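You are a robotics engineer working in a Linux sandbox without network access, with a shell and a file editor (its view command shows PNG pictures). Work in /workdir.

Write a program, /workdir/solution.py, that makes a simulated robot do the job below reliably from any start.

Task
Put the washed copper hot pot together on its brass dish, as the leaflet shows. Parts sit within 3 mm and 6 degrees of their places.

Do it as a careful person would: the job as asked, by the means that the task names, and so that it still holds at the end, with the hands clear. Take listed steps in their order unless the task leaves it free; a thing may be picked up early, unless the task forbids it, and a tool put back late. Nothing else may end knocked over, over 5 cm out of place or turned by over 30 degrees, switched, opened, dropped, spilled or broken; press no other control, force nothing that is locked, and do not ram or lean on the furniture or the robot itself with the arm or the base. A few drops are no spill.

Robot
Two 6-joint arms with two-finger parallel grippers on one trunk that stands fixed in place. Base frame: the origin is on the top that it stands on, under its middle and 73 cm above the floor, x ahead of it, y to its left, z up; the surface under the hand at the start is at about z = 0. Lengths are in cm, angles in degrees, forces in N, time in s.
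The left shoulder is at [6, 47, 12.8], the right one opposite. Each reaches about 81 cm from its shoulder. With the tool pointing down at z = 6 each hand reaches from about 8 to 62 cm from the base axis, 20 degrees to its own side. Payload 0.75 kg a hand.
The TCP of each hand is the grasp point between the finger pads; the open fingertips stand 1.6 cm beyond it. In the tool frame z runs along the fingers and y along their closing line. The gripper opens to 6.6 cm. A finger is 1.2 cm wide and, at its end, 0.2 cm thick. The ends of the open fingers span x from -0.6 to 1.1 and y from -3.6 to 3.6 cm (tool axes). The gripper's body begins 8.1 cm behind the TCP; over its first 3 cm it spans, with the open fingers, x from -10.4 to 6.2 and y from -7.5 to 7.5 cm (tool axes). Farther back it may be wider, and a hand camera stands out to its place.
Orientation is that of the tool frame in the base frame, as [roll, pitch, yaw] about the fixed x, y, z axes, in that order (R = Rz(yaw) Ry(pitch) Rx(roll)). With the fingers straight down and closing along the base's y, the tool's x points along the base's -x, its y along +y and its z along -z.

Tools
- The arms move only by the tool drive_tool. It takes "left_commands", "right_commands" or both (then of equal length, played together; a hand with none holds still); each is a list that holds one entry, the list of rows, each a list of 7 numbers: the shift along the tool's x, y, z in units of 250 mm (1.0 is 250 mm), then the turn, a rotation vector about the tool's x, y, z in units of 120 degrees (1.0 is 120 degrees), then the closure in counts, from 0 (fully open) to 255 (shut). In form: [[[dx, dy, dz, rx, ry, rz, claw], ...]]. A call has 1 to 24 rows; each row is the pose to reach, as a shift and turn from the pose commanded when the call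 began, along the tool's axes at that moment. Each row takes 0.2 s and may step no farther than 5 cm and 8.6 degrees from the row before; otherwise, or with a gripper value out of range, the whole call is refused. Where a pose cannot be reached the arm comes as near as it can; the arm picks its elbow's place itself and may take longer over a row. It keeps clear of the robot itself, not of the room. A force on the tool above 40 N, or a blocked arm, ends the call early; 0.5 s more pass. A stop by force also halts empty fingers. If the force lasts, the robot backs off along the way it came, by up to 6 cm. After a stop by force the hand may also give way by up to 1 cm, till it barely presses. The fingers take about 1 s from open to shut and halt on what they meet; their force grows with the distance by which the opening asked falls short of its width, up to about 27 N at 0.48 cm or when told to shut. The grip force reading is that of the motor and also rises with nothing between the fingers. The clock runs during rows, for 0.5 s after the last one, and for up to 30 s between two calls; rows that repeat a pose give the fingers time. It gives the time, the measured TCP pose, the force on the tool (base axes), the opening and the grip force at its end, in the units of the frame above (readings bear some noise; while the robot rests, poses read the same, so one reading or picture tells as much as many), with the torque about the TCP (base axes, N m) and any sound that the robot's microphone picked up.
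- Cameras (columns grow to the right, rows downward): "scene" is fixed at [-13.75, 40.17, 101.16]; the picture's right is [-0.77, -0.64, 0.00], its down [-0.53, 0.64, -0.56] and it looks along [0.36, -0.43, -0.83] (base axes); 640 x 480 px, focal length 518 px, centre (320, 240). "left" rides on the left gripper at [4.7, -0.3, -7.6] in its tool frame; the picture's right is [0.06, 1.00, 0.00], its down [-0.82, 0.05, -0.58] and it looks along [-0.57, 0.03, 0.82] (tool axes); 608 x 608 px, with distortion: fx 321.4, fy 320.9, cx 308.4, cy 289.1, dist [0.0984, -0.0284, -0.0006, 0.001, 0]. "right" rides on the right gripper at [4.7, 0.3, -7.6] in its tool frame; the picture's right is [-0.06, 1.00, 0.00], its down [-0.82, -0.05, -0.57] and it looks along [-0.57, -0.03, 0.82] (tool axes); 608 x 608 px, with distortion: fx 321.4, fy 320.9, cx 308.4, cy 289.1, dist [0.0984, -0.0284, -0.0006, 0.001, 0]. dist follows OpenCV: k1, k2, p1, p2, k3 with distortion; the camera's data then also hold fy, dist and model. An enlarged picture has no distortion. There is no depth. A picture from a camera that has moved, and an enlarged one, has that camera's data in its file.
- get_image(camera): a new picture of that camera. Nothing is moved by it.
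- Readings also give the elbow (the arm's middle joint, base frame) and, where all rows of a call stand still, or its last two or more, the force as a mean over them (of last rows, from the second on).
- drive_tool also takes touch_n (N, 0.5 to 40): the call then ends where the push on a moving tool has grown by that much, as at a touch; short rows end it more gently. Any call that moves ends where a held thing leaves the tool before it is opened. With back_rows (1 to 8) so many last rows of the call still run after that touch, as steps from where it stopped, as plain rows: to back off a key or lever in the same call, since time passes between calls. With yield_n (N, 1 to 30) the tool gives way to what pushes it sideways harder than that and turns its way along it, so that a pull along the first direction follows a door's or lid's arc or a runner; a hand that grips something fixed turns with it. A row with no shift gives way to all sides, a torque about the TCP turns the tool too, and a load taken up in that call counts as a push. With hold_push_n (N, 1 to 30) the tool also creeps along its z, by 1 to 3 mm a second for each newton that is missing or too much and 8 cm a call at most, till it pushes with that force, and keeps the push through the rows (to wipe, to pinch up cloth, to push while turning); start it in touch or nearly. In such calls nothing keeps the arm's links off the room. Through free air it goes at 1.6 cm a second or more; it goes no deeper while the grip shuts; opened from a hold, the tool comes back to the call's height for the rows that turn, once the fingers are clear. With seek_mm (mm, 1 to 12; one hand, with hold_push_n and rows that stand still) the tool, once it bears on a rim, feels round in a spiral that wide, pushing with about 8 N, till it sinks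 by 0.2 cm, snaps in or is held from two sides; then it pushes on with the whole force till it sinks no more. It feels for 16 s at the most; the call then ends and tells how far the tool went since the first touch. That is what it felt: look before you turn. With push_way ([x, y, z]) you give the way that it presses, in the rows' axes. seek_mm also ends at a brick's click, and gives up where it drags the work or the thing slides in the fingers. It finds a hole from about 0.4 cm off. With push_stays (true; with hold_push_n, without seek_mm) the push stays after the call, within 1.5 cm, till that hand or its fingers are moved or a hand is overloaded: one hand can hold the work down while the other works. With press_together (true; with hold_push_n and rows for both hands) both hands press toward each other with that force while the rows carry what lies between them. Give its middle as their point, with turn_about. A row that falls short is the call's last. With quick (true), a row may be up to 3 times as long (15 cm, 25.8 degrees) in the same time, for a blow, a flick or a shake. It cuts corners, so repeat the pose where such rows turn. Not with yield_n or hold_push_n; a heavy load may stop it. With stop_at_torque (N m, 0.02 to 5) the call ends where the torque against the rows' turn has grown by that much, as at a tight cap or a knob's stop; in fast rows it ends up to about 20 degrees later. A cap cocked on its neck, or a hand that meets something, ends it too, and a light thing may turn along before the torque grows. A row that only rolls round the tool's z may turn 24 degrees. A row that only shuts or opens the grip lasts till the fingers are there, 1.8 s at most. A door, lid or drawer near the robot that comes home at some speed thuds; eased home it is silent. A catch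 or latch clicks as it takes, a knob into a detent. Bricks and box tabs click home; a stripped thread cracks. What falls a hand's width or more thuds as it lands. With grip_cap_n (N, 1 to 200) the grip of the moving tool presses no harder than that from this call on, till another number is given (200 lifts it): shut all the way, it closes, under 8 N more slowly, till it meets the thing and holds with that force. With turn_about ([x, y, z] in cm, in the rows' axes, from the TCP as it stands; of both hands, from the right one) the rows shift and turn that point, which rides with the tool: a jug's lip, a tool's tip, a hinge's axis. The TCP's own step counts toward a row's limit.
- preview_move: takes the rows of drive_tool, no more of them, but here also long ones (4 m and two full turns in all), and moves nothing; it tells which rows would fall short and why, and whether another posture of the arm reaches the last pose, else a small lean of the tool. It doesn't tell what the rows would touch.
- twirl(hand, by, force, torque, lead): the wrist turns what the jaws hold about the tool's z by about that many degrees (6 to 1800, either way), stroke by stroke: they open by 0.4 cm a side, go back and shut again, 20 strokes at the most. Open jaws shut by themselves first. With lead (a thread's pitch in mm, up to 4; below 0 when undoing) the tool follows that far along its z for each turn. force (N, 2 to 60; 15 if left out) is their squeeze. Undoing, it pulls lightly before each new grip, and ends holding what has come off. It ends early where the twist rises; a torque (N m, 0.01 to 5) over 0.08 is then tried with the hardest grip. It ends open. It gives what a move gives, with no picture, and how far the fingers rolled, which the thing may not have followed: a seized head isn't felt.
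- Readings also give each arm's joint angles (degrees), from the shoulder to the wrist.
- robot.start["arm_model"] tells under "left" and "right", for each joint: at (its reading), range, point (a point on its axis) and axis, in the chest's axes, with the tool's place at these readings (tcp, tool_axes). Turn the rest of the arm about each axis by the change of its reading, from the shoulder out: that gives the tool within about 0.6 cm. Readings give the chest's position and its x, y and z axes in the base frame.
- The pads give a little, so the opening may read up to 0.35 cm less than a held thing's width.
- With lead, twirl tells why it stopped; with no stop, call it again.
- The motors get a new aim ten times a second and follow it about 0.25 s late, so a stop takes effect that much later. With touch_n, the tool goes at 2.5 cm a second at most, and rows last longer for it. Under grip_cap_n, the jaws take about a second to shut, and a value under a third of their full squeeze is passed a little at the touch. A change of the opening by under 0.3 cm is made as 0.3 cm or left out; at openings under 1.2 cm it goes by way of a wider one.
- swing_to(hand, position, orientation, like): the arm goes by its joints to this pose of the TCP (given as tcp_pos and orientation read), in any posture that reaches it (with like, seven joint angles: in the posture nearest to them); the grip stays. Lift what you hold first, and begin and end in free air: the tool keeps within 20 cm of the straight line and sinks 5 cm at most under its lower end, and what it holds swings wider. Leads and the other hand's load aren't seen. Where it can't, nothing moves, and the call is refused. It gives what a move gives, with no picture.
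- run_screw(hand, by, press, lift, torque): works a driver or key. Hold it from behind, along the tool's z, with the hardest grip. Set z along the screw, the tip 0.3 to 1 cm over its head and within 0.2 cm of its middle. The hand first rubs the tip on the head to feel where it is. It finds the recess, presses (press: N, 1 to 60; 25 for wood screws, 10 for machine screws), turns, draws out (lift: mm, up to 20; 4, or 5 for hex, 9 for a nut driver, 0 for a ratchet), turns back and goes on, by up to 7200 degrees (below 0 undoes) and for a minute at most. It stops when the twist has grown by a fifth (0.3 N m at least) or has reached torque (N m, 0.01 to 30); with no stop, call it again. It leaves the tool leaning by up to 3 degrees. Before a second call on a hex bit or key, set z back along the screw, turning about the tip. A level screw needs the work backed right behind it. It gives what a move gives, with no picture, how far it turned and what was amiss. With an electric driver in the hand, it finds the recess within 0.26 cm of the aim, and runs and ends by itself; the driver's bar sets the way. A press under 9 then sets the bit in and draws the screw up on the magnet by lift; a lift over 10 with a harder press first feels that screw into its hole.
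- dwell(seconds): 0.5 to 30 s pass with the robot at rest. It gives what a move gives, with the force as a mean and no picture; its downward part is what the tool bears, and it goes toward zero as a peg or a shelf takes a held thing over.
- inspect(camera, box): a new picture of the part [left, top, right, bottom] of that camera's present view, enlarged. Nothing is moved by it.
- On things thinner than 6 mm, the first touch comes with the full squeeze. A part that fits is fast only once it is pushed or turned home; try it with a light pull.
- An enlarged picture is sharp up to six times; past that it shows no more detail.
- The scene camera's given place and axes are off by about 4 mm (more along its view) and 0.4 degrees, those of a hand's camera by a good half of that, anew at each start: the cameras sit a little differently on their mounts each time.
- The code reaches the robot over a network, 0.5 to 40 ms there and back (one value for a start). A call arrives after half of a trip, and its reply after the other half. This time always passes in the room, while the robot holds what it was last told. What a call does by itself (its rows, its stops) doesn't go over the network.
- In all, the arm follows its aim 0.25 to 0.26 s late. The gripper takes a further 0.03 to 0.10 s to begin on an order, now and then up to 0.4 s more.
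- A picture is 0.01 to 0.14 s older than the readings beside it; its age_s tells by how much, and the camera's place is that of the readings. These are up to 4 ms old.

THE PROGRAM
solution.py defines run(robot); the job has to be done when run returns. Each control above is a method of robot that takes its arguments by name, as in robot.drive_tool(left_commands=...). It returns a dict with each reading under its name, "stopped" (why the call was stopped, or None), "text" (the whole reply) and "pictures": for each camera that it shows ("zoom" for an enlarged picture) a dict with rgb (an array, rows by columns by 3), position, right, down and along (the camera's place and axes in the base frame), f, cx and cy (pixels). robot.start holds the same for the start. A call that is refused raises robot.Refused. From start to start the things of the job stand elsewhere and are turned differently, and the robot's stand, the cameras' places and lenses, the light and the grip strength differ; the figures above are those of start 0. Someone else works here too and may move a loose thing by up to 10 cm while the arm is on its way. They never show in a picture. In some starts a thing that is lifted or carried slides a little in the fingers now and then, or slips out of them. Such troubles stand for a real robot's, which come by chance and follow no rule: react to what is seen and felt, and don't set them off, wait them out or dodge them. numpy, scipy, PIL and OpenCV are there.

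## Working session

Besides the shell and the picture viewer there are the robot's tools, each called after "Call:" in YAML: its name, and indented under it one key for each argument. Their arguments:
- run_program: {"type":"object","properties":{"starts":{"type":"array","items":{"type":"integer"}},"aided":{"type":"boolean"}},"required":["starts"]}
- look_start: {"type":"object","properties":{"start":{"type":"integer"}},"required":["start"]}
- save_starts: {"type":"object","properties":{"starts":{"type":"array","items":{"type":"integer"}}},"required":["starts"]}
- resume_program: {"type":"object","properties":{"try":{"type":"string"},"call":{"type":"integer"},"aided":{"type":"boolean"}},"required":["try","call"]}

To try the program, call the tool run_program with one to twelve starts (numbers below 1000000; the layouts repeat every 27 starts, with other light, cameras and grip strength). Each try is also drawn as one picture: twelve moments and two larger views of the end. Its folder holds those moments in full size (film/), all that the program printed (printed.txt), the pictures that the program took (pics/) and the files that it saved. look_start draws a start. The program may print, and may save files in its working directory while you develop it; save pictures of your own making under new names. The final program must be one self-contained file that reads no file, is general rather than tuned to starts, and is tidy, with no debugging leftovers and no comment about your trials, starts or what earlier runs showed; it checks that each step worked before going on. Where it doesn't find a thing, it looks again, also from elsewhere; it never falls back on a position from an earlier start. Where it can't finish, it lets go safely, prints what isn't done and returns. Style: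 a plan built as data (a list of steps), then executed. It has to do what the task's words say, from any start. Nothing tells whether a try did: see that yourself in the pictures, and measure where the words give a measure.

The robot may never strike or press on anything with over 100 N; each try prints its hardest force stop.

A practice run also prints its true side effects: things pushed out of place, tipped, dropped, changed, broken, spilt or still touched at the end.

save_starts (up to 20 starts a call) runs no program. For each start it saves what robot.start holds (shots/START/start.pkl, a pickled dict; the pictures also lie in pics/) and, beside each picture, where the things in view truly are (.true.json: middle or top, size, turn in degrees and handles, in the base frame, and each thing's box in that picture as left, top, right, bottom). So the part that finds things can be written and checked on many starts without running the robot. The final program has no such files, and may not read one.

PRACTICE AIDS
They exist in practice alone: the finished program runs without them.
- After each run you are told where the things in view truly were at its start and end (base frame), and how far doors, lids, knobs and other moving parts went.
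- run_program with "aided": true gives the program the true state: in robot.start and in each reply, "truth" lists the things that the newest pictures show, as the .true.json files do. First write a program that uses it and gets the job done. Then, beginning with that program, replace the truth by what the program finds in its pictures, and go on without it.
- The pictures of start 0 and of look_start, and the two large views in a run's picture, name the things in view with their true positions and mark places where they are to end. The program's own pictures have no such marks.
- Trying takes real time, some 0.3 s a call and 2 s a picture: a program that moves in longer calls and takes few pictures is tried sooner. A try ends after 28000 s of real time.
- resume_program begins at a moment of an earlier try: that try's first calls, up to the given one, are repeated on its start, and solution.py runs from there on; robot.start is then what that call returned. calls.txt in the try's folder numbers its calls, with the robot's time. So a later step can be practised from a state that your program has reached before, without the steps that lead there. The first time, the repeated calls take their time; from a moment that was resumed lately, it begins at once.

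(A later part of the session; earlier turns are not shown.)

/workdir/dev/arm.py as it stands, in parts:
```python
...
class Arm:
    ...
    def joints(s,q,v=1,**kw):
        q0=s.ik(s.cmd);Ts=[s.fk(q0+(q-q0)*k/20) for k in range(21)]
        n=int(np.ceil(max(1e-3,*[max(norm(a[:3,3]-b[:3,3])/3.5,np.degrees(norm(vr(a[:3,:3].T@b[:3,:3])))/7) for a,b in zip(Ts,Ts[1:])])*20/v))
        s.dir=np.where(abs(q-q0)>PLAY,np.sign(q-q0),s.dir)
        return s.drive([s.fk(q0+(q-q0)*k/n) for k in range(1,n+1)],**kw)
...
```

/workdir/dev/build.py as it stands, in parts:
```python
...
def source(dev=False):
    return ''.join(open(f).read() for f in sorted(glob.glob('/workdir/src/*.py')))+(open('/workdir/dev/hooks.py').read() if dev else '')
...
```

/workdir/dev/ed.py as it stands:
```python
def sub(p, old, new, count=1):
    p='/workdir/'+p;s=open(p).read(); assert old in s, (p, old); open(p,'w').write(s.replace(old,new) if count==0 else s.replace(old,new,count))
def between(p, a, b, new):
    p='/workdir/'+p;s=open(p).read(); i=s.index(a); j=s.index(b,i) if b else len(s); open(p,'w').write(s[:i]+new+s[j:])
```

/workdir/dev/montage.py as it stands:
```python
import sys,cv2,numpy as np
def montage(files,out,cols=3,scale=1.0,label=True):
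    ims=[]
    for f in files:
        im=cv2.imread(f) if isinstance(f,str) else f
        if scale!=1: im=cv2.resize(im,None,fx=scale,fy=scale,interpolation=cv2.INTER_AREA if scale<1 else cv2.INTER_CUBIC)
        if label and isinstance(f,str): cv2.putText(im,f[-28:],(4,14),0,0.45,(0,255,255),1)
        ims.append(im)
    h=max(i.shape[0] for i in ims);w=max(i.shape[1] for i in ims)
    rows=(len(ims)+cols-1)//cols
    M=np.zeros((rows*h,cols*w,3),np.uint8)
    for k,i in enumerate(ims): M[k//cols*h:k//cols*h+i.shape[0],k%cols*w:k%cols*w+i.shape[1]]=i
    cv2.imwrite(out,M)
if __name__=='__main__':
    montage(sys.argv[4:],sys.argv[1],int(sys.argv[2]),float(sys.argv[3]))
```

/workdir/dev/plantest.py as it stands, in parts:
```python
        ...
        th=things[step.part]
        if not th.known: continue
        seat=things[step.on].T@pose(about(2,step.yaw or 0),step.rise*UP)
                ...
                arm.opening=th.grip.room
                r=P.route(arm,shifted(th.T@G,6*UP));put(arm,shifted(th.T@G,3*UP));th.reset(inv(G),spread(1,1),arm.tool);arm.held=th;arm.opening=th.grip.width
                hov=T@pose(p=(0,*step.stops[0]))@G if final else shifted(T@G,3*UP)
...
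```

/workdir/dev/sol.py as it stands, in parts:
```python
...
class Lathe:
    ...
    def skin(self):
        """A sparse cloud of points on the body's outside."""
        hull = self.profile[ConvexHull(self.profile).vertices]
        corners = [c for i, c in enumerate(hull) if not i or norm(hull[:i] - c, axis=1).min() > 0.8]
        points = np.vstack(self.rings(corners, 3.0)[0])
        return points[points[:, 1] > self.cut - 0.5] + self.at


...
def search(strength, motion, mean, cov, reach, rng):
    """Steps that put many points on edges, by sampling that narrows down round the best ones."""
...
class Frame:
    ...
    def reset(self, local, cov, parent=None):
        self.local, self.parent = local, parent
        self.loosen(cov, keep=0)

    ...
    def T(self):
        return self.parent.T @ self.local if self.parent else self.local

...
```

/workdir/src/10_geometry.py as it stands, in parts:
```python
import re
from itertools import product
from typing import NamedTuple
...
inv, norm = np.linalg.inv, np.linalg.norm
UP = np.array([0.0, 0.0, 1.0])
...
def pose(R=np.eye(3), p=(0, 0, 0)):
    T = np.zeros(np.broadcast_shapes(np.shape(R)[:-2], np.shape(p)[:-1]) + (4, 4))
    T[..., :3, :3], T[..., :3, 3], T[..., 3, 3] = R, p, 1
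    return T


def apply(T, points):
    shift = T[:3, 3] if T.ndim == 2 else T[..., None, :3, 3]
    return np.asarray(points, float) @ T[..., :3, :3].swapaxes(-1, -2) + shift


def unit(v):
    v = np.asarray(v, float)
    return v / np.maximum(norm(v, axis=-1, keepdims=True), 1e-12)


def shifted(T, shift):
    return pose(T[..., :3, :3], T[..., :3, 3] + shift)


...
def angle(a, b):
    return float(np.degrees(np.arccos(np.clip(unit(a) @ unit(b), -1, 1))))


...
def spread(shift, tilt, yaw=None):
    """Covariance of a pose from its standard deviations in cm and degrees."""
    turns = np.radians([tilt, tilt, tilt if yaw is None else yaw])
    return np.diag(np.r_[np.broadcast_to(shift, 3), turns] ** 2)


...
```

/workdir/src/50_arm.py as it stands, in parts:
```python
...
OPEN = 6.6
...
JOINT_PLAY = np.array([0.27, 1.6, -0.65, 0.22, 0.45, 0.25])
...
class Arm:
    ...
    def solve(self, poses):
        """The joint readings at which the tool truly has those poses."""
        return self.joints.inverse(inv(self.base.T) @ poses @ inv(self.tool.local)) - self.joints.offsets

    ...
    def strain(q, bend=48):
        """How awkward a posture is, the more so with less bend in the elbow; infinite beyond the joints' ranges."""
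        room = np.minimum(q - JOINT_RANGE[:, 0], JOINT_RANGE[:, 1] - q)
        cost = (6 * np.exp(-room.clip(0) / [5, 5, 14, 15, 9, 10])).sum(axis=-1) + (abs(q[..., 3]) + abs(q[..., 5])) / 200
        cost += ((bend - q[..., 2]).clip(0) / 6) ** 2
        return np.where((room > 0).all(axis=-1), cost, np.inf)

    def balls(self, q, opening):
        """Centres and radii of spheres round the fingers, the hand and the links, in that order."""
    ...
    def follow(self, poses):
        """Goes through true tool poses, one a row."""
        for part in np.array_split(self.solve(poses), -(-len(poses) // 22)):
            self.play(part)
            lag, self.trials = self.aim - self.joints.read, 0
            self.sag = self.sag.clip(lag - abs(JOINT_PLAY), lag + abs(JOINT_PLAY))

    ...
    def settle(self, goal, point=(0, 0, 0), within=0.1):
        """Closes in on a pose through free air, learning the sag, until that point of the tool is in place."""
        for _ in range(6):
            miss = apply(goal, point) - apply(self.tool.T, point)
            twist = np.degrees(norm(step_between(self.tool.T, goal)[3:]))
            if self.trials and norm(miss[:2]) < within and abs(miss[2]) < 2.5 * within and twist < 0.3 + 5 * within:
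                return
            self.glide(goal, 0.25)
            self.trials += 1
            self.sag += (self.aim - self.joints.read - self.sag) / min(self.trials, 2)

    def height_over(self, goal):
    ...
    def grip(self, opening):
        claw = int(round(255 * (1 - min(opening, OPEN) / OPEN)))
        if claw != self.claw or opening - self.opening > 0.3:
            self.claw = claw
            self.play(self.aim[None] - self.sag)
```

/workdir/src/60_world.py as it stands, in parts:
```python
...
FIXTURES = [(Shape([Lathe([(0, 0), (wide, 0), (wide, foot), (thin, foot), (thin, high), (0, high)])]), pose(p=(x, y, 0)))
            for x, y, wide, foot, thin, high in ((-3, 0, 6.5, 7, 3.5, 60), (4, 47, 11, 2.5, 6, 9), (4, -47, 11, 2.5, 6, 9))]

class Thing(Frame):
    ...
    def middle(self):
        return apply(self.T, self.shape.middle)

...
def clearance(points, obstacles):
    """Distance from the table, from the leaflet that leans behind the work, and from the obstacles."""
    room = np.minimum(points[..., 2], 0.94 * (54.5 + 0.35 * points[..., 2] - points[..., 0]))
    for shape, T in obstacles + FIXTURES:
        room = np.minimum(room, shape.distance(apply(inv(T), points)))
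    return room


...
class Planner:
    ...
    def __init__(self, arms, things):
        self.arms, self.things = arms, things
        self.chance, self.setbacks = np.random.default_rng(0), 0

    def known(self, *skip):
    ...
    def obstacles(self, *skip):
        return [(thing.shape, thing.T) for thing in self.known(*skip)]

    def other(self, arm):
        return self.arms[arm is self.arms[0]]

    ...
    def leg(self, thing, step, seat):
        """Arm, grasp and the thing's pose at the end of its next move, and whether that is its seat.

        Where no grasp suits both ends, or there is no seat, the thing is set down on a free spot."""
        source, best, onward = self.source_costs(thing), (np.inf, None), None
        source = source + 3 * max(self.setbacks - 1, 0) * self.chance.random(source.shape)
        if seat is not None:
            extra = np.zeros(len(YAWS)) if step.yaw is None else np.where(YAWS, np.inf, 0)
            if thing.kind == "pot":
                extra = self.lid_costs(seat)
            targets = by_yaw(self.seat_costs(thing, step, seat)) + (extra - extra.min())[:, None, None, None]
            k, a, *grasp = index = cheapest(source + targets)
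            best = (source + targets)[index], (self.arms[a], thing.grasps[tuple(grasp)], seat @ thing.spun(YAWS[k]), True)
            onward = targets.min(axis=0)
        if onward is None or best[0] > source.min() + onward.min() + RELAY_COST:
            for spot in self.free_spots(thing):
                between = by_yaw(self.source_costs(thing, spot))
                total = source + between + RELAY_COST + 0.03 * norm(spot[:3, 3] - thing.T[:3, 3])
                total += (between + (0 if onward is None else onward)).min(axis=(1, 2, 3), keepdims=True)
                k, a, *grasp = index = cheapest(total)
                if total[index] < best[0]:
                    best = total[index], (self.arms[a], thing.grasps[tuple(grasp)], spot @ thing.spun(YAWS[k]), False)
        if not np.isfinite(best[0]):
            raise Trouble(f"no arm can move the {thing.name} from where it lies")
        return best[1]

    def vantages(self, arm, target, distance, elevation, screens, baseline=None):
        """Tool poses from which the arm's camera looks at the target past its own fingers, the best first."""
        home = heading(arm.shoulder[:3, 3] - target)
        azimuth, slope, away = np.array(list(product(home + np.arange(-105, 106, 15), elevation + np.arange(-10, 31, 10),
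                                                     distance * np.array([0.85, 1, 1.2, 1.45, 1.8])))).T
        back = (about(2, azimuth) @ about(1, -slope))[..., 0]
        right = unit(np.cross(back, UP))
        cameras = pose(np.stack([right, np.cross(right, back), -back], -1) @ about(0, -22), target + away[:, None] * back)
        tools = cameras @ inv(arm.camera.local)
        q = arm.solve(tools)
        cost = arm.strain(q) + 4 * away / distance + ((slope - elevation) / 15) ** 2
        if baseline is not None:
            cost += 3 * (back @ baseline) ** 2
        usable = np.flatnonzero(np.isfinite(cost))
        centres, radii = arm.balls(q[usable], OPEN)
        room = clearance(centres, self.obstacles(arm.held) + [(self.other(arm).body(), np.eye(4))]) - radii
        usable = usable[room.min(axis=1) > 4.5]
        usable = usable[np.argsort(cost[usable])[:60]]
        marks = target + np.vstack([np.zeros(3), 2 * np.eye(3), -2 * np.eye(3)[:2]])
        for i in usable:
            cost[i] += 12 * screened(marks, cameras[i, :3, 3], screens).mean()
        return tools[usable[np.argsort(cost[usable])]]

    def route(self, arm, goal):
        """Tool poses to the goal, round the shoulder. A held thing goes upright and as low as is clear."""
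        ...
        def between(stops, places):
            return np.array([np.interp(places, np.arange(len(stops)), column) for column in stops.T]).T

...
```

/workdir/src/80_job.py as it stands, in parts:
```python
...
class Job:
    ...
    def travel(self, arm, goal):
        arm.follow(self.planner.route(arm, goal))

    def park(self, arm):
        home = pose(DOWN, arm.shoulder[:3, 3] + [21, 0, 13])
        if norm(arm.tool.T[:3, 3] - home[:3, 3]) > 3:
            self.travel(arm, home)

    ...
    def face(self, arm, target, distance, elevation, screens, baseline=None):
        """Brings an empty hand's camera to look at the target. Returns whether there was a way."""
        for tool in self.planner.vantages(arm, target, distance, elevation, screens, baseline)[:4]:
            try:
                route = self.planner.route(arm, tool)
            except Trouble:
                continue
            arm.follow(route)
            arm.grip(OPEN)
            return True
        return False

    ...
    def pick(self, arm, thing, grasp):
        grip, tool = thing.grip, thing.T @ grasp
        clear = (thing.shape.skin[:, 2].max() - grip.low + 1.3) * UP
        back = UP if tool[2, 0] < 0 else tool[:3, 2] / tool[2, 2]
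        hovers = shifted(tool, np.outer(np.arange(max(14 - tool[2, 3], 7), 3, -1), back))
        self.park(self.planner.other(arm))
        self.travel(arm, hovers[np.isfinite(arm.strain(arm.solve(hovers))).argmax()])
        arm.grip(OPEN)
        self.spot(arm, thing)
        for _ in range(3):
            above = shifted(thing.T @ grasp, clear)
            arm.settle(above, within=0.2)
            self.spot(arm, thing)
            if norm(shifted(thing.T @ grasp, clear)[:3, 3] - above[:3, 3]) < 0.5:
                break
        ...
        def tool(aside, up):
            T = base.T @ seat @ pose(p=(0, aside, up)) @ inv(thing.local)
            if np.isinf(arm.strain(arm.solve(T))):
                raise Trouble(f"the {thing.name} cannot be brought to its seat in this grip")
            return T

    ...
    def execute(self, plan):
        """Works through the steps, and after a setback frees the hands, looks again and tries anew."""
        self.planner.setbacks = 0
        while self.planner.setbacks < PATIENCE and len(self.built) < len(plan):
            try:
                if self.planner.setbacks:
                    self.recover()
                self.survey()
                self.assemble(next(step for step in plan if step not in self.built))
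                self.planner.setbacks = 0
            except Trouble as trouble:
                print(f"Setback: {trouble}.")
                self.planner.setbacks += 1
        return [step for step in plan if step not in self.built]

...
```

```bash
cd /workdir && python3 - <<'E'
import sys; sys.path.insert(0,'dev')
from ed import *
sub('src/10_geometry.py','import re\n','')
sub('src/50_arm.py','''re.search(rf"out of reach[^(]*\\b{len(rows)}\\b", reply["text"])''','''"out of reach" in reply["text"]''')
sub('src/50_arm.py','''            self.sag += (self.aim - self.joints.read - self.sag) / min(self.trials, 2)
''','''            self.sag = (self.sag + (self.aim - self.joints.read - self.sag) / min(self.trials, 2)).clip(-4, 4)
''')
sub('src/50_arm.py','''self.sag.clip(lag - abs(JOINT_PLAY), lag + abs(JOINT_PLAY))''','''self.sag.clip(lag - abs(JOINT_PLAY), lag + abs(JOINT_PLAY)).clip(-4, 4)''')
sub('src/60_world.py','(4, 47, 11, 2.5, 6, 9), (4, -47, 11, 2.5, 6, 9)','(6, 47, 11.4, 8.8, 5, 16), (6, -47, 11.4, 8.8, 5, 16)')
sub('src/60_world.py','''        self.chance, self.setbacks = np.random.default_rng(0), 0
''','''        self.chance, self.setbacks, self.tried = np.random.default_rng(0), 0, []
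''')
sub('src/60_world.py','''        source = source + 3 * max(self.setbacks - 1, 0) * self.chance.random(source.shape)
''','''        for arm, tool in self.tried:
            alike = ((thing.T @ thing.grasps)[..., :3, :3] * tool[:3, :3]).sum(axis=(2, 3)) - 3
            source[self.arms.index(arm)] += 3 * np.exp(3 * alike)
''')
sub('src/60_world.py','''    def vantages(self''','''    def hover(self, arm, thing, tool, clear):
        """A pose short of the grasp from which the arm's camera has the thing well in view."""
        up, back = np.array(list(product(clear + np.arange(1.5, 10, 1.5), range(-3, 13, 3)))).T
        hovers = shifted(tool, np.outer(up, UP) - np.outer(back, tool[:3, 2] * [1, 1, 0]))
        q = arm.solve(hovers)
        centres, radii = arm.balls(q, OPEN)
        ahead = unit(apply(inv(hovers @ arm.camera.local), thing.middle[None]))[:, 0, 2]
        cost = arm.strain(q) + 30 * (1 - ahead) + 0.6 * abs(up - clear - 6)
        cost += 10 * (1.5 - (clearance(centres, self.obstacles()) - radii).min(axis=1)).clip(0)
        return hovers[cost.argmin()]

    def vantages(self''')
between('src/80_job.py','        clear = (thing.shape.skin','        arm.grip(OPEN)\n        self.spot','''        clear = (thing.shape.skin[:, 2].max() - grip.low + 1.3) * UP
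        self.planner.tried.append((arm, tool))
        self.park(self.planner.other(arm))
        self.travel(arm, self.planner.hover(arm, thing, tool, clear[2]))
''')
sub('src/80_job.py','''                self.planner.setbacks = 0
            except''','''                self.planner.setbacks, self.planner.tried = 0, []
            except''')
sub('dev/plantest.py','r=P.route(arm,shifted(th.T@G,6*UP))','h=P.hover(arm,th,th.T@G,th.shape.skin[:,2].max()-th.grip.low+1.3);r=P.route(arm,h);txt+=f"@{angle(apply(inv(h@arm.camera.local),th.middle),UP):.0f}"')
sub('dev/plantest.py','if not th.known: continue','if not th.known: th.reset(things[step.on].T@pose(p=step.rise*UP),spread(1,1));continue')
E
export OMP_NUM_THREADS=1; (timeout 550 python3 dev/plantest.py 0,1,2,3,4,5,6,7,8,9,10,11,12,13 > /tmp/p1.txt 2>&1 &  timeout 550 python3 dev/plantest.py 14,15,16,17,18,19,20,21,22,23,24,25,26 > /tmp/p2.txt 2>&1; wait); cat /tmp/p1.txt /tmp/p2.txt | sed 's/v[0-9]*\/[0-9]*//g; s/(n[0-9]* b[0-9]*)//g'; awk '/PLACE lid 1/{f=1} f' runs/021_start208/log.txt | grep -v "fit\|grip 6" | cut -c1-170 | head -50
```

```text
0 6s pan:R10@20 grat:R0@20 pede:R20@24 pot:R10@24 lid :L50@27 lid :R50@26 pipe:R10@22 damp:R20@20
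1 7s pan:R10@20 grat:R10@20 pede:L20@24 pot:R30@28 lid :L30@20 lid :L30@21 pipe:R30@26 damp:R30@22
2 6s pan:L20@20 grat:R20@19 pede:L30@26 pot:R40@31 lid :L40@23 lid :L40@24 pipe:R40@28 damp:R40@21
3 6s pan:L10@17 grat:R10@18 pede:L10@25 pot:R20@26 lid :L30@20 lid :L30@21 pipe:R20@24 damp:R20@21
4 7s pan:L0@21 grat:R20@19 pede:L10@25 pot:R40@31 lid :L-10@13 lid :L0@19 pipe:L20@24 damp:R40@24
5 5s pan:L0@21 grat:R30@20 pede:L0@25 pot:R50@32 lid :L20@22 lid :L0@19 pipe:R50@28 damp:L30@22
6 7s pan:R0@19 grat:R0@21 pede:R10@24 pot:R0@23 lid :L10>@21R0@24 lid :R40@23 pipe:R0@22 damp:R20@22
7 6s pan:L10@20 grat:R30@20 pede:L10@24 pot:R50@35 lid :L10@19 lid :L30@23 pipe:L20@24 damp:L30@22
8 5s pan:R20@21 grat:R0@21 pede:R10@26 pot:R0@24 lid :L50@30 lid :L0>@24R10@19 pipe:R0@23 damp:R10@21
9 5s pan:L10@19 grat:L10@17 pede:L10@24 pot:R40@31 lid :L20@22 lid :L10@18 pipe:L30@25 damp:R40@21
10 7s pan:L0@21 grat:L10@19 pede:L10@24 pot:R40@31 lid :L0@19 lid :L20@22 pipe:R40@26 damp:R40@22
11 6s pan:L0@21 grat:R10@20 pede:L10@24 pot:R30@28 lid :L0@19 lid :L20@22 pipe:R30@25 damp:R30@22
12 6s pan:L10@20 grat:R40@23 pede:L10@25 pot:R50@26 lid :L10@18 lid :L20@22 pipe:L40@28 damp:L20@21
13 5s pan:R20@20 grat:R10@19 pede:L30@26 pot:R20@26 lid :L0>@19R20@19 lid :L40@23 pipe:R-10@22 damp:R20@21
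14 7s pan:R20@20 grat:R20@19 pede:L30@26 pot:R40@31 lid :L50@27 lid :L50@27 pipe:R30@25 damp:R40@21
15 8s pan:L20@20 grat:R0@20 pede:L20@25 pot:R10@24 lid :L40@23 lid :L50@27 pipe:R10@22 damp:R30@22
16 6s pan:R20@20 grat:R0@21 pede:R20@25 pot:R20@26 lid :L30@20 lid :L0>@23R10@18 pipe:R10@23 damp:R20@21
17 6s pan:R20@20 grat:R10@19 pede:L20@25 pot:R30@28 lid :L40@23 lid :L40@24 pipe:R30@25 damp:R30@27
18 5s pan:R10@20 grat:R-10@15 pede:R30@27 pot:R20@26 lid :L0>@22R10@19 lid :L30@20 pipe:R20@24 damp:R20@17
19 6s pan:L10@20 grat:R30@20 pede:L10@24 pot:R50@35 lid :L0@19 lid :L10@22 pipe:R50@29 damp:R50@28
20 6s grat:R10@20 pede:L40@28 pot:R30@28 lid :L30@20 lid :L0>@21R20@19 pipe:R20@24 damp:R30@22
21 6s pan:R20@20 grat:R0@21 pede:R20@25 pot:R0@24 lid :L20@25 lid :R50@30 pipe:R0@23 damp:R30@22
22 6s pan:R10@20 grat:R20@19 pede:L30@26 pot:R30@28 lid :L40@23 lid :L40@23 pipe:R20@24 damp:R30@22
23 5s pan:L20@20 grat:L20@19 pede:L20@25 pot:R50@35 lid :L30@21 lid :L40@24 pipe:R50@32 damp:R50@28
24 6s pan:R0@21 grat:R0@21 pede:R30@26 pot:R20@26 lid :L50@27 lid :L50@28 pipe:R-20@8 damp:R20@21
25 6s pan:R10@19 grat:R10@20 pede:R30@27 pot:R0@24 lid :L30@20 lid :L0>@19R20@19 pipe:R0@22 damp:R20@22
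26 6s pan:R10@20 grat:R10@17 pede:R30@27 pot:R20@26 lid :L30@21 lid :L20>@22R10@19 pipe:R10@23 damp:R20@21
[221] PLACE lid 1 left
[221]   route left 59 to [31.51  6.65 21.25] zmax 21.3 q [-58.  28.  60.   0.  78.   7.]
[224]   route right 24 to [18.59 -1.09 24.84] zmax 26.6 q [ 83.   8.  91. -35.  41.  46.]
[229]   settle 1 calls, off [-0.    0.16  0.29] 0.2 sag [-0.08  0.11 -0.16 -0.24 -0.18 -0.05]
[232]   settle 2 calls, off [-0.02 -0.06 -0.21] 0.3 sag [-0.01 -0.37 -0.02 -0.2  -0.2  -0.05]
[235]   glide off [ 0.02 -0.05  0.69] lag-sag [-0.07  0.87 -0.06  0.16  0.28  0.23]
[236]   glide off [ 0.02 -0.02  0.99] lag-sag [-0.07  1.21  0.    0.16  0.19  0.32]
[237]   glide off [ 0.13 -0.23  1.47] lag-sag [-0.    1.49  0.43  0.04  0.3   0.28]
[240]   glide off [-0.14  0.04  0.14] lag-sag [ 0.06  0.35 -0.27  0.12 -0.   -0.06]
[241]   settle 1 calls, off [-0.09 -0.02 -0.03] 0.1 sag [ 0.05 -0.36 -0.05 -0.23 -0.2   0.06]
[244]   glide off [-0.01 -0.14  0.72] lag-sag [-0.04  0.72  0.22  0.34  0.1  -0.07]
[245]   glide off [ 0.03 -0.2   1.18] lag-sag [ 0.01  1.21  0.32  0.22  0.22 -0.16]
[246]   glide off [ 0.03 -0.31  1.64] lag-sag [ 0.05  1.59  0.59  0.29  0.17 -0.23]
[249]   glide off [-0.03  0.04 -0.29] lag-sag [-0.02 -0.06 -0.46  0.07  0.4  -0.18]
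[250]   settle 1 calls, off [-0.02  0.07 -0.16] 0.3 sag [ 0.   -0.41 -0.15 -0.15 -0.18 -0.  ]
[253]   glide off [ 0.02 -0.09  0.75] lag-sag [ 0.03  0.76  0.23 -0.01 -0.    0.33]
[254]   glide off [ 0.02 -0.15  1.16] lag-sag [ 0.14  1.19  0.31 -0.19  0.09  0.43]
[255]   glide off [ 0.11 -0.36  1.66] lag-sag [ 0.13  1.48  0.76 -0.05  0.17  0.2 ]
[258]   glide off [-0.14 -0.02  0.05] lag-sag [ 0.16  0.3  -0.39 -0.06  0.3   0.05]
[259]   settle 1 calls, off [-0.07  0.06 -0.02] 0.3 sag [ 0.04 -0.36 -0.24 -0.14 -0.18 -0.13]
[262]   glide off [ 0.07 -0.1   0.76] lag-sag [ 0.01  0.8   0.16 -0.09  0.2   0.35]
[263]   glide off [ 0.13 -0.33  1.04] lag-sag [0.04 0.77 0.67 0.07 0.19 0.28]
[264]   glide off [ 0.16 -0.34  1.53] lag-sag [ 0.05  1.37  0.67 -0.01  0.29  0.36]
[267]   glide off [-0.06  0.    0.23] lag-sag [ 0.03  0.39 -0.19  0.01  0.1   0.1 ]
[267]   settle 0 calls, off [-0.05 -0.01  0.21] 0.2 sag [ 0.04 -0.36 -0.24 -0.14 -0.18 -0.13]
[270]   glide off [ 0.04 -0.15  0.83] lag-sag [ 0.06  0.71  0.43 -0.04 -0.06  0.38]
[271]   glide off [ 0.12 -0.29  1.21] lag-sag [ 0.05  0.99  0.69 -0.    0.1   0.38]
[272]   glide off [ 0.16 -0.46  1.63] lag-sag [0.08 1.3  0.95 0.1  0.24 0.09]
[275]   glide off [-0.07 -0.16 -0.06] lag-sag [ 0.17 -0.15  0.09 -0.    0.13  0.17]
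[275] TROUBLE in place the lid 1 did not go down into its seat
[275] RECOVER
[276] SETDOWN [40.77 25.5   0.8 ]
[276]   route left 50 to [45.15 28.02  6.9 ] zmax 21.5 q [-34.  30.  86.  17.  59. -70.]
[281]   settle 1 calls, off [ 0.21 -0.19  0.34] 0.7 sag [-0.04 -0.06  0.1   0.67  0.01 -0.3 ]
[282]   glide off [ 0.04 -0.02  0.64] lag-sag [ 0.06  0.87 -0.06 -0.13 -0.22  0.11]
[282]   release
[283]   grip 3.4 -> 3.4
[285] SURVEY
[285]   route left 19 to [27.01 46.99 25.8 ] zmax 25.8 q [ -1. -17. 100.   2.  94.   0.]
[286]   route right 24 to [ 27.01 -47.01  25.8 ] zmax 25.8 q [ -2. -16.  99.   1.  97.   0.]
[292] PICK lid 1 left lean -10 [40.85 25.46  0.6 ] tilt 1 q [-31.  31.  90.  13.  50. -66.] t 607.2
[292]   route left 14 to [45.26 28.05 14.  ] zmax 24.6 q [-31.  24.  80.  11.  67. -62.]
[296]   settle 2 calls, off [-0.03 -0.06 -0.06] 0.4 sag [ 0.08 -0.19  0.07  0.65 -0.01 -0.23]
[298]   grip 3.4 -> 3.4
[299]   settle 1 calls, off [-0.03  0.16 -0.05] 0.2 sag [-0.03 -0.16 -0.02  0.72 -0.01 -0.31]
[300]   glide off [ 0.03 -0.08  0.14] lag-sag [ 0.05  0.2  -0.03  0.02  0.17 -0.07]
[300]   settle 0 calls, off [ 0.03 -0.08  0.14] 0.4 sag [-0.03 -0.16 -0.02  0.72 -0.01 -0.31]
[301]   grip 0 -> 1.68
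[303]   settle 1 calls, off [-0.18  0.06 -0.22] 0.4 sag [ 0.06 -0.2  -0.44  0.59  0.13 -0.36]
[303] PLACE lid 1 left
```

```bash
cd /workdir && awk -F'[][]' '$2>=221 && $2<=330' runs/021_start208/log.txt | grep "watch\|yaw\|fit . \(pot\|lid\)" | cut -c1-150 | sed -n '1,22p;60,90p'; ls runs/021_start208/v | awk -F_ '$1>=225 && $1<=330' | tr '\n' ' '; python3 dev/montage.py /tmp/m.png 3 0.85 runs/021_start208/v/0233* runs/021_start208/v/0234* runs/021_start208/v/0238* runs/021_start208/v/0239* runs/021_start208/v/0273* runs/021_start208/v/0274*
```

```text
[227]    fit r pot OK  0.67/413/0.8 step [-0.21 -0.4   0.06] [-0.  -0.1  2.2] chi 2.4 sd 0.24
[227]    fit r lid 1 OK  0.66/171/0.8 step [ 0.08  0.48 -0.22] [-0.5  0.2 -0.1] chi 1.8 sd 0.30 0.66 0.67
[228]    fit l pot OK  0.64/37/0.1 step [ 0.07 -0.06  0.04] [ 0.  -0.1 -0. ] chi 0.6 sd 0.17
[228]    fit l lid 1 OK  0.61/104/0.5 step [-0.16 -0.22 -0.02] [-0.4  0.2 -0.2] chi 2.3 sd 0.12
[228]   watch None rel [-0.04  1.39  6.06] tilt 0.4 yaw -1.9 sd [0.06 0.06 0.05] misfit [1.47 6.12]
[233]    fit r pot OK  0.64/328/0.6 step [-0.07  0.01 -0.01] [0.3 0.  0. ] chi 1.3 sd 0.07
[233]    fit r lid 1 OK  0.72/134/0.7 step [ 0.11  0.1  -0.01] [0.4 0.5 0.4] chi 0.9 sd 0.18 0.72 0.73
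[234]    fit l pot OK  0.59/41/0.1 step [0.09 0.04 0.03] [-0.1  0.1 -0.1] chi 1.1 sd 0.11
[234]    fit l lid 1 OK  0.54/59/0.3 step [-0.03 -0.11  0.01] [-0.2  0.3 -0.6] chi 1.9 sd 0.07
[234]   watch None rel [-0.01  0.21  1.13] tilt 0.8 yaw 0.3 sd [0.05 0.04 0.04] misfit [0.22 1.25]
[238]    fit r pot OK  0.64/279/0.6 step [ 0.01 -0.1   0.06] [ 1.3  0.6 -0.1] chi 4.1 sd 0.07
[238]    fit r lid 1 OK  0.71/133/0.7 step [0.02 0.12 0.06] [-0.  2.  0.] chi 1.8 sd 0.15 0.71 0.70
[239]    fit l pot OK  0.54/43/0.1 step [ 0.04 -0.03  0.11] [ 0.6  0.4 -0. ] chi 2.2 sd 0.09
[239]    fit l lid 1 OK  0.54/49/0.2 step [-0.05 -0.05 -0.  ] [-0.3  0.8 -0. ] chi 1.7 sd 0.07
[239]   watch None rel [-0.01  0.27  0.12] tilt 2.7 yaw 0.4 sd [0.05 0.04 0.04] misfit [0.29 0.52]
[242]    fit r pot OK  0.64/311/0.6 step [-0.06  0.   -0.01] [-0.1 -0.1 -0.1] chi 1.0 sd 0.07
[242]    fit r lid 1 OK  0.71/134/0.7 step [ 0.05  0.06 -0.07] [-0.1 -0.5 -0. ] chi 0.8 sd 0.15 0.71 0.72
[243]    fit l pot OK  0.55/40/0.1 step [ 0.01  0.1  -0.03] [-0.3 -0.2 -0. ] chi 1.5 sd 0.09
[243]    fit l lid 1 OK  0.53/57/0.3 step [-0.  -0.1 -0. ] [-0.2  0.3 -0.6] chi 1.8 sd 0.07
[243]   watch None rel [0.07 0.16 1.25] tilt 0.4 yaw 0.0 sd [0.05 0.05 0.05] misfit [0.18 1.31]
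[247]    fit r pot OK  0.64/277/0.5 step [ 0.01 -0.04  0.02] [0.5 0.2 0.2] chi 1.6 sd 0.07
[247]    fit r lid 1 OK  0.68/136/0.7 step [-0.01  0.19  0.21] [2.5 1.1 0.2] chi 2.9 sd 0.14 0.68 0.71
[292]    fit s lid 1 OK  0.61/148/0.6 step [ 0.26  0.12 -0.19] [-1.1  1.6  0.4] chi 0.8 sd 0.65
[294]    fit l lid 1 OK  0.66/120/0.6 step [ 0.16 -0.11  0.02] [-0.3  0.1  0.4] chi 0.3 sd 0.61 0.66 0.66
[297]    fit l lid 1 OK  0.59/144/0.7 step [-0.06  0.11  0.02] [0.  0.5 1.2] chi 0.9 sd 0.22 0.59 0.60
[309]    fit r pot OK  0.66/427/0.9 step [-0.12 -0.21  0.07] [-0.5 -0.2  0.6] chi 1.7 sd 0.23
[309]    fit r lid 1 OK  0.67/174/0.8 step [ 0.09  0.29 -0.6 ] [-3.3 -1.5 -2.5] chi 2.7 sd 0.29 0.67 0.68
[310]    fit l pot OK  0.75/39/0.1 step [ 0.05  0.02 -0.01] [-0.3 -0.2 -0.2] chi 0.9 sd 0.16
[310]    fit l lid 1 OK  0.58/106/0.5 step [-0.13 -0.18 -0.12] [-0.2  0.1  0.2] chi 2.3 sd 0.11
[310]   watch None rel [-0.    1.51  5.31] tilt 3.0 yaw -2.0 sd [0.05 0.05 0.05] misfit [1.59 5.76]
[315]    fit r pot OK  0.65/351/0.7 step [-0.01 -0.   -0.01] [-0.  -0.1  0.2] chi 0.6 sd 0.07
[315]    fit r lid 1 OK  0.74/137/0.7 step [ 0.27  0.08 -0.05] [0.4 0.3 0.5] chi 1.6 sd 0.19 0.74 0.74
[316]    fit l pot OK  0.63/40/0.1 step [ 0.19  0.08 -0.01] [-0.3 -0.  -0.1] chi 1.9 sd 0.11
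[316]    fit l lid 1 OK  0.55/66/0.3 step [ 0.02 -0.05 -0.04] [ 0.   0.1 -0.6] chi 1.4 sd 0.07
[316]   watch None rel [-0.21  0.25  1.24] tilt 0.6 yaw 0.3 sd [0.05 0.04 0.04] misfit [0.34 1.33]
[321]    fit r pot OK  0.65/352/0.7 step [-0.05 -0.03  0.  ] [ 0.  -0.1  0.1] chi 0.8 sd 0.07
[321]    fit r lid 1 OK  0.74/134/0.7 step [ 0.09  0.11 -0.04] [ 0.2 -0.1  0.1] chi 1.0 sd 0.13 0.74 0.74
[322]    fit l pot OK  0.62/41/0.1 step [0.02 0.04 0.  ] [-0.2  0.  -0. ] chi 0.8 sd 0.08
[322]    fit l lid 1 OK  0.57/63/0.3 step [-0.02 -0.07 -0.01] [-0.3  0.2 -0.4] chi 1.4 sd 0.07
[322]   watch None rel [-0.04  0.15  1.34] tilt 0.1 yaw -0.4 sd [0.04 0.04 0.04] misfit [0.18 1.36]
[326]    fit r pot OK  0.64/321/0.6 step [-0.02 -0.05 -0.  ] [ 0.3 -0.   0.1] chi 1.1 sd 0.07
[326]    fit r lid 1 OK  0.70/134/0.7 step [0.01 0.14 0.19] [ 1.3  1.3 -0.3] chi 2.2 sd 0.15 0.70 0.72
[327]    fit l pot OK  0.61/38/0.1 step [0.02 0.05 0.06] [-0.   0.1 -0. ] chi 1.0 sd 0.09
[327]    fit l lid 1 OK  0.55/56/0.3 step [-0.04 -0.04  0.02] [-0.2  0.2 -0.2] chi 1.0 sd 0.07
[327]   watch None rel [-0.01  0.37  0.41] tilt 1.0 yaw -0.5 sd [0.05 0.04 0.04] misfit [0.39 0.55]
[329]    fit r pot OK  0.64/352/0.7 step [-0.04 -0.04 -0.  ] [ 0.1 -0.1  0.1] chi 0.9 sd 0.07
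[329]    fit r lid 1 OK  0.74/129/0.7 step [ 0.06  0.05 -0.04] [0.5 0.1 0.1] chi 0.7 sd 0.13 0.74 0.74
[330]    fit l pot OK  0.63/41/0.1 step [0.02 0.04 0.02] [-0.2 -0.1 -0. ] chi 0.9 sd 0.08
[330]    fit l lid 1 OK  0.56/60/0.3 step [-0.04 -0.05  0.01] [-0.2  0.1 -0.3] chi 1.0 sd 0.07
[330]   watch None rel [-0.05  0.06  1.2 ] tilt 0.4 yaw 0.2 sd [0.04 0.04 0.04] misfit [0.08 1.27]
0227_placelid1_r.jpg 0228_placelid1_l.jpg 0233_placelid1_r.jpg 0234_placelid1_l.jpg 0238_placelid1_r.jpg 0239_placelid1_l.jpg 0242_placelid1_r.jpg 0243_placelid1_l.jpg 0247_placelid1_r.jpg 0248_placelid1_l.jpg 0251_placelid1_r.jpg 0252_placelid1_l.jpg 0256_placelid1_r.jpg 0257_placelid1_l.jpg 0260_placelid1_r.jpg 0261_placelid1_l.jpg 0265_placelid1_r.jpg 0266_placelid1_l.jpg 0268_placelid1_r.jpg 0269_placelid1_l.jpg 0273_placelid1_r.jpg 0274_placelid1_l.jpg 0280_downlid1_l.jpg 0292_survey_s.jpg 0294_picklid1_l.jpg 0297_picklid1_l.jpg 0309_placelid1_r.jpg 0310_placelid1_l.jpg 0315_placelid1_r.jpg 0316_placelid1_l.jpg 0321_placelid1_r.jpg 0322_placelid1_l.jpg 0326_placelid1_r.jpg 0327_placelid1_l.jpg 0329_placelid1_r.jpg 0330_placelid1_l.jpg 
```

View /tmp/m.png

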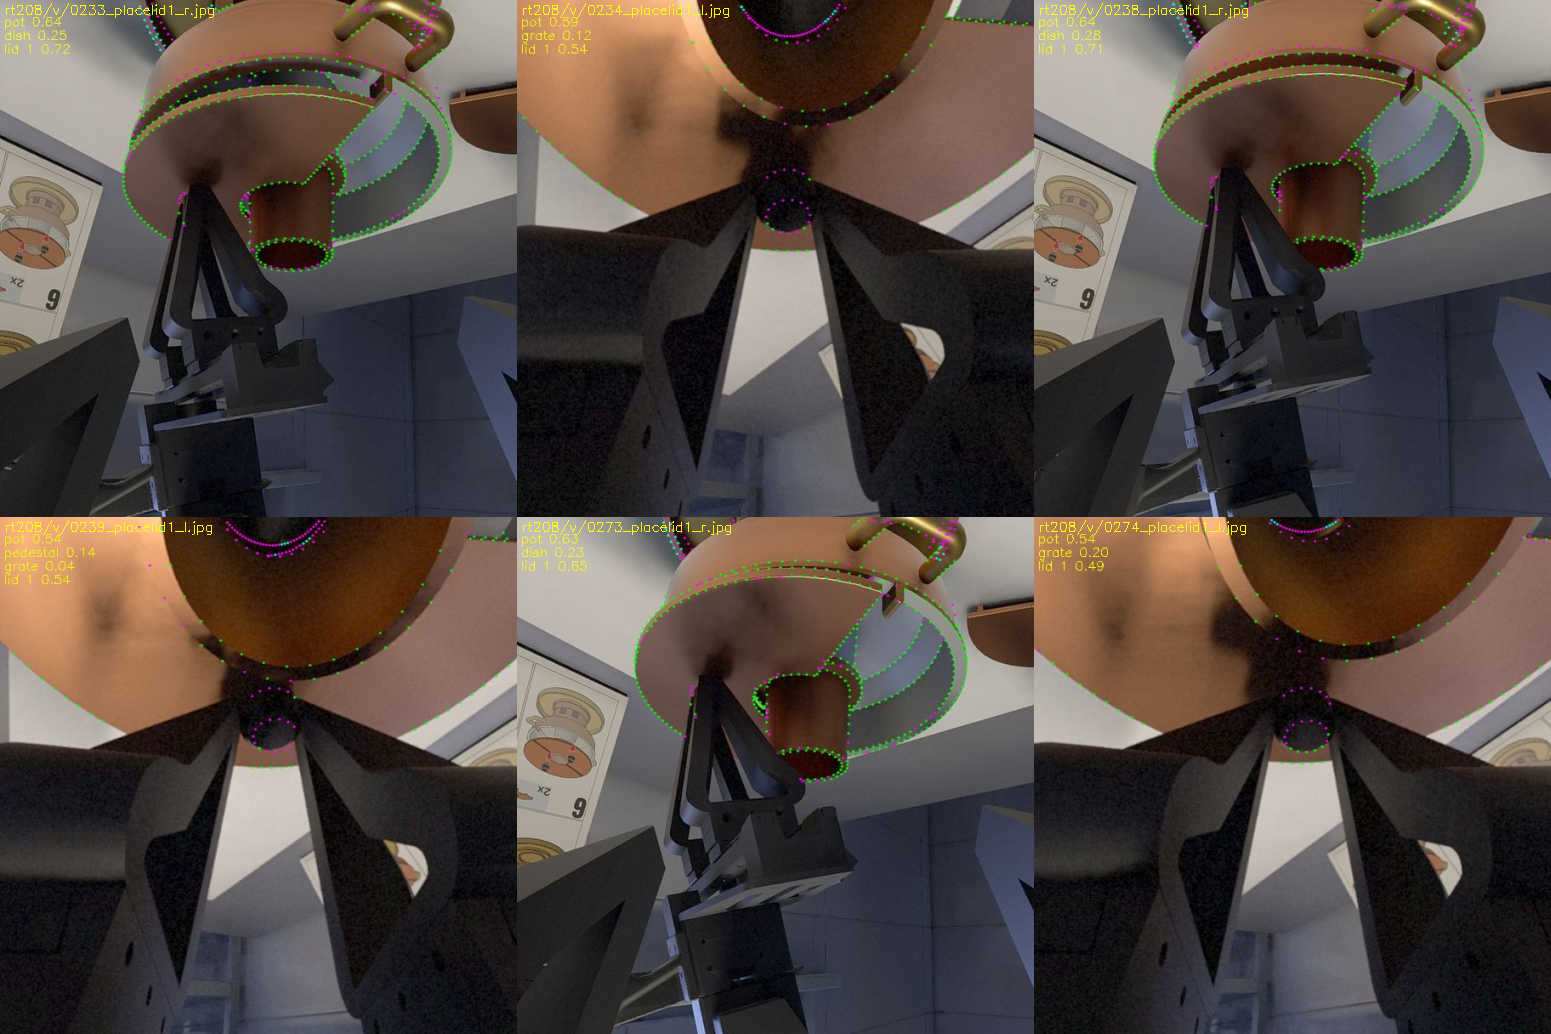

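```bash
cd /workdir && cat > dev/seats.py <<'E'
import sys,re,glob,collections,numpy as np
np.set_printoptions(precision=2,suppress=True,linewidth=200)
S=collections.defaultdict(lambda:collections.defaultdict(list))
for run in sorted(sum((glob.glob(p) for p in sys.argv[1:]),[])):
    part=None;prev=None;state=None;pend=None
    for l in open(run+'/log.txt'):
        m=re.search(r'PLACE (\w+)',l)
        if m: part=m.group(1);state='air';prev=None;pend=None
        elif 'PICK' in l or 'RECOVER' in l: part=None
        elif part and 'glide off' in l and state in('air','down'): state='down' if pend is None else 'air';pend=None
        elif part and 'settle' in l: state='air'
        elif part and 'release' in l:
            state='free'
            if pend is not None: S[part]['aligned_ok'].append(pend[0]);S[part]['down_ok'].append(pend[1]);pend=None
        elif part and 'watch' in l:
            m=re.search(r'rel \[(.*?)\] tilt (\S+) yaw (\S+)',l);v=[float(x) for x in m.group(1).split()]+[float(m.group(2)),float(m.group(3)) if part=='lid' else 0]
            if state=='free': S[part]['free'].append(v)
            elif state=='down': pend=(prev,v);S[part]['tries'].append(prev+v)
            else: prev=v
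for p,d in S.items():
    print(p,'tries',len(d['tries']),'ok',len(d['down_ok']))
    for k in('aligned_ok','down_ok','free'): print('  ',k,np.mean(d[k],0),'sd',np.std(d[k],0))
    bad=[t for t in d['tries'] if t[5:] not in d['down_ok']]
    for t in bad[:14]: print('     miss',np.array(t[:5]),np.array(t[5:]))
E
python3 dev/seats.py 'runs/021*' 'runs/018_start20[23]'
```

```text
pan tries 13 ok 10
   aligned_ok [-0.03  0.04  1.06  0.41  0.  ] sd [0.14 0.12 0.17 0.28 0.  ]
   down_ok [0.04 0.01 0.08 1.94 0.  ] sd [0.06 0.07 0.08 1.7  0.  ]
   free [ 0.   -0.01 -0.03  0.23  0.  ] sd [0.04 0.03 0.01 0.16 0.  ]
     miss [0.05 0.01 1.25 0.4  0.  ] [0.12 0.18 0.21 5.2  0.  ]
     miss [-0.11  0.03  0.8   2.6   0.  ] [0.11 0.21 0.21 4.8  0.  ]
     miss [0.08 0.24 1.02 0.5  0.  ] [0.44 0.34 0.43 3.9  0.  ]
grate tries 10 ok 10
   aligned_ok [-0.03  0.01  1.37  0.21  0.  ] sd [0.11 0.07 0.14 0.14 0.  ]
   down_ok [0.05 0.1  0.06 0.32 0.  ] sd [0.05 0.03 0.06 0.18 0.  ]
   free [0.04 0.08 0.04 0.31 0.  ] sd [0.05 0.03 0.04 0.11 0.  ]
pedestal tries 13 ok 10
   aligned_ok [0.   0.03 1.09 0.43 0.  ] sd [0.08 0.06 0.19 0.3  0.  ]
   down_ok [ 0.02 -0.04  0.03  0.5   0.  ] sd [0.05 0.06 0.04 0.26 0.  ]
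   free [-0.01 -0.05 -0.02  0.21  0.  ] sd [0.06 0.04 0.01 0.08 0.  ]
     miss [-0.16 -0.02  1.4   0.6   0.  ] [ 0.31 -0.64  0.59  2.4   0.  ]
     miss [0.08 0.   1.29 0.3  0.  ] [ 0.4  -0.61  0.61  3.1   0.  ]
     miss [-0.04  0.11  1.    0.9   0.  ] [ 0.14 -0.55  0.6   2.3   0.  ]
pot tries 17 ok 10
   aligned_ok [-0.02  0.07  1.3   0.32  0.  ] sd [0.07 0.06 0.14 0.27 0.  ]
   down_ok [0.03 0.09 0.03 0.46 0.  ] sd [0.05 0.1  0.06 0.25 0.  ]
   free [ 0.01  0.08 -0.01  0.39  0.  ] sd [0.06 0.09 0.04 0.09 0.  ]
     miss [-0.02  0.06  1.15  0.1   0.  ] [0.52 0.66 0.73 2.4  0.  ]
     miss [-0.01  0.04  1.31  0.3   0.  ] [0.4  0.43 0.79 0.6  0.  ]
     miss [0.13 0.05 1.42 0.3  0.  ] [0.74 0.6  0.74 2.3  0.  ]
     miss [ 0.09 -0.01  1.34  0.3   0.  ] [0.07 0.72 0.67 2.8  0.  ]
     miss [0.03 0.03 1.08 0.1  0.  ] [0.05 0.7  0.31 4.7  0.  ]
     miss [ 0.08 -0.04  1.11  0.5   0.  ] [0.03 0.63 0.66 1.8  0.  ]
     miss [-0.04  0.15  1.46  1.2   0.  ] [0.07 0.46 0.68 1.6  0.  ]
lid tries 27 ok 20
   aligned_ok [-0.    0.11  1.2   0.48  0.02] sd [0.06 0.05 0.15 0.43 0.4 ]
   down_ok [ 0.02  0.01 -0.03  0.54 -0.02] sd [0.03 0.08 0.06 0.54 0.5 ]
   free [ 0.02 -0.03 -0.07  0.34 -0.06] sd [0.03 0.06 0.03 0.21 0.62]
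     miss [-0.01  0.21  1.13  0.8   0.3 ] [-0.01  0.27  0.12  2.7   0.4 ]
     miss [0.07 0.16 1.25 0.4  0.  ] [0.12 0.3  0.47 0.4  0.1 ]
     miss [-0.03  0.09  1.11  0.2   0.  ] [-0.17  0.43  0.22  2.4  -0.1 ]
     miss [-0.01  0.12  1.29  0.2  -0.5 ] [-0.06  0.31 -0.06  4.2  -0.2 ]
     miss [ 0.05  0.15  1.53  0.7  -0.2 ] [0.19 0.6  0.42 0.7  0.2 ]
     miss [-0.04  0.15  1.34  0.1  -0.4 ] [-0.01  0.37  0.41  1.   -0.5 ]
     miss [-0.02  0.13  1.02  0.3   0.5 ] [-0.25  0.02  0.68  5.1   1.  ]
pipe tries 10 ok 10
   aligned_ok [0.01 0.01 2.73 0.46 0.  ] sd [0.08 0.08 0.21 0.25 0.  ]
   down_ok [-0.   -0.04 -0.01  0.46  0.  ] sd [0.08 0.06 0.07 0.22 0.  ]
   free [-0.01 -0.04 -0.07  0.4   0.  ] sd [0.08 0.06 0.02 0.15 0.  ]
damper tries 8 ok 8
   aligned_ok [-0.01 -0.    1.16  0.4   0.  ] sd [0.08 0.09 0.18 0.36 0.  ]
   down_ok [-0.02  0.01  0.01  0.49  0.  ] sd [0.04 0.06 0.03 0.18 0.  ]
   free [-0.01  0.   -0.02  0.54  0.  ] sd [0.03 0.05 0.01 0.24 0.  ]
```

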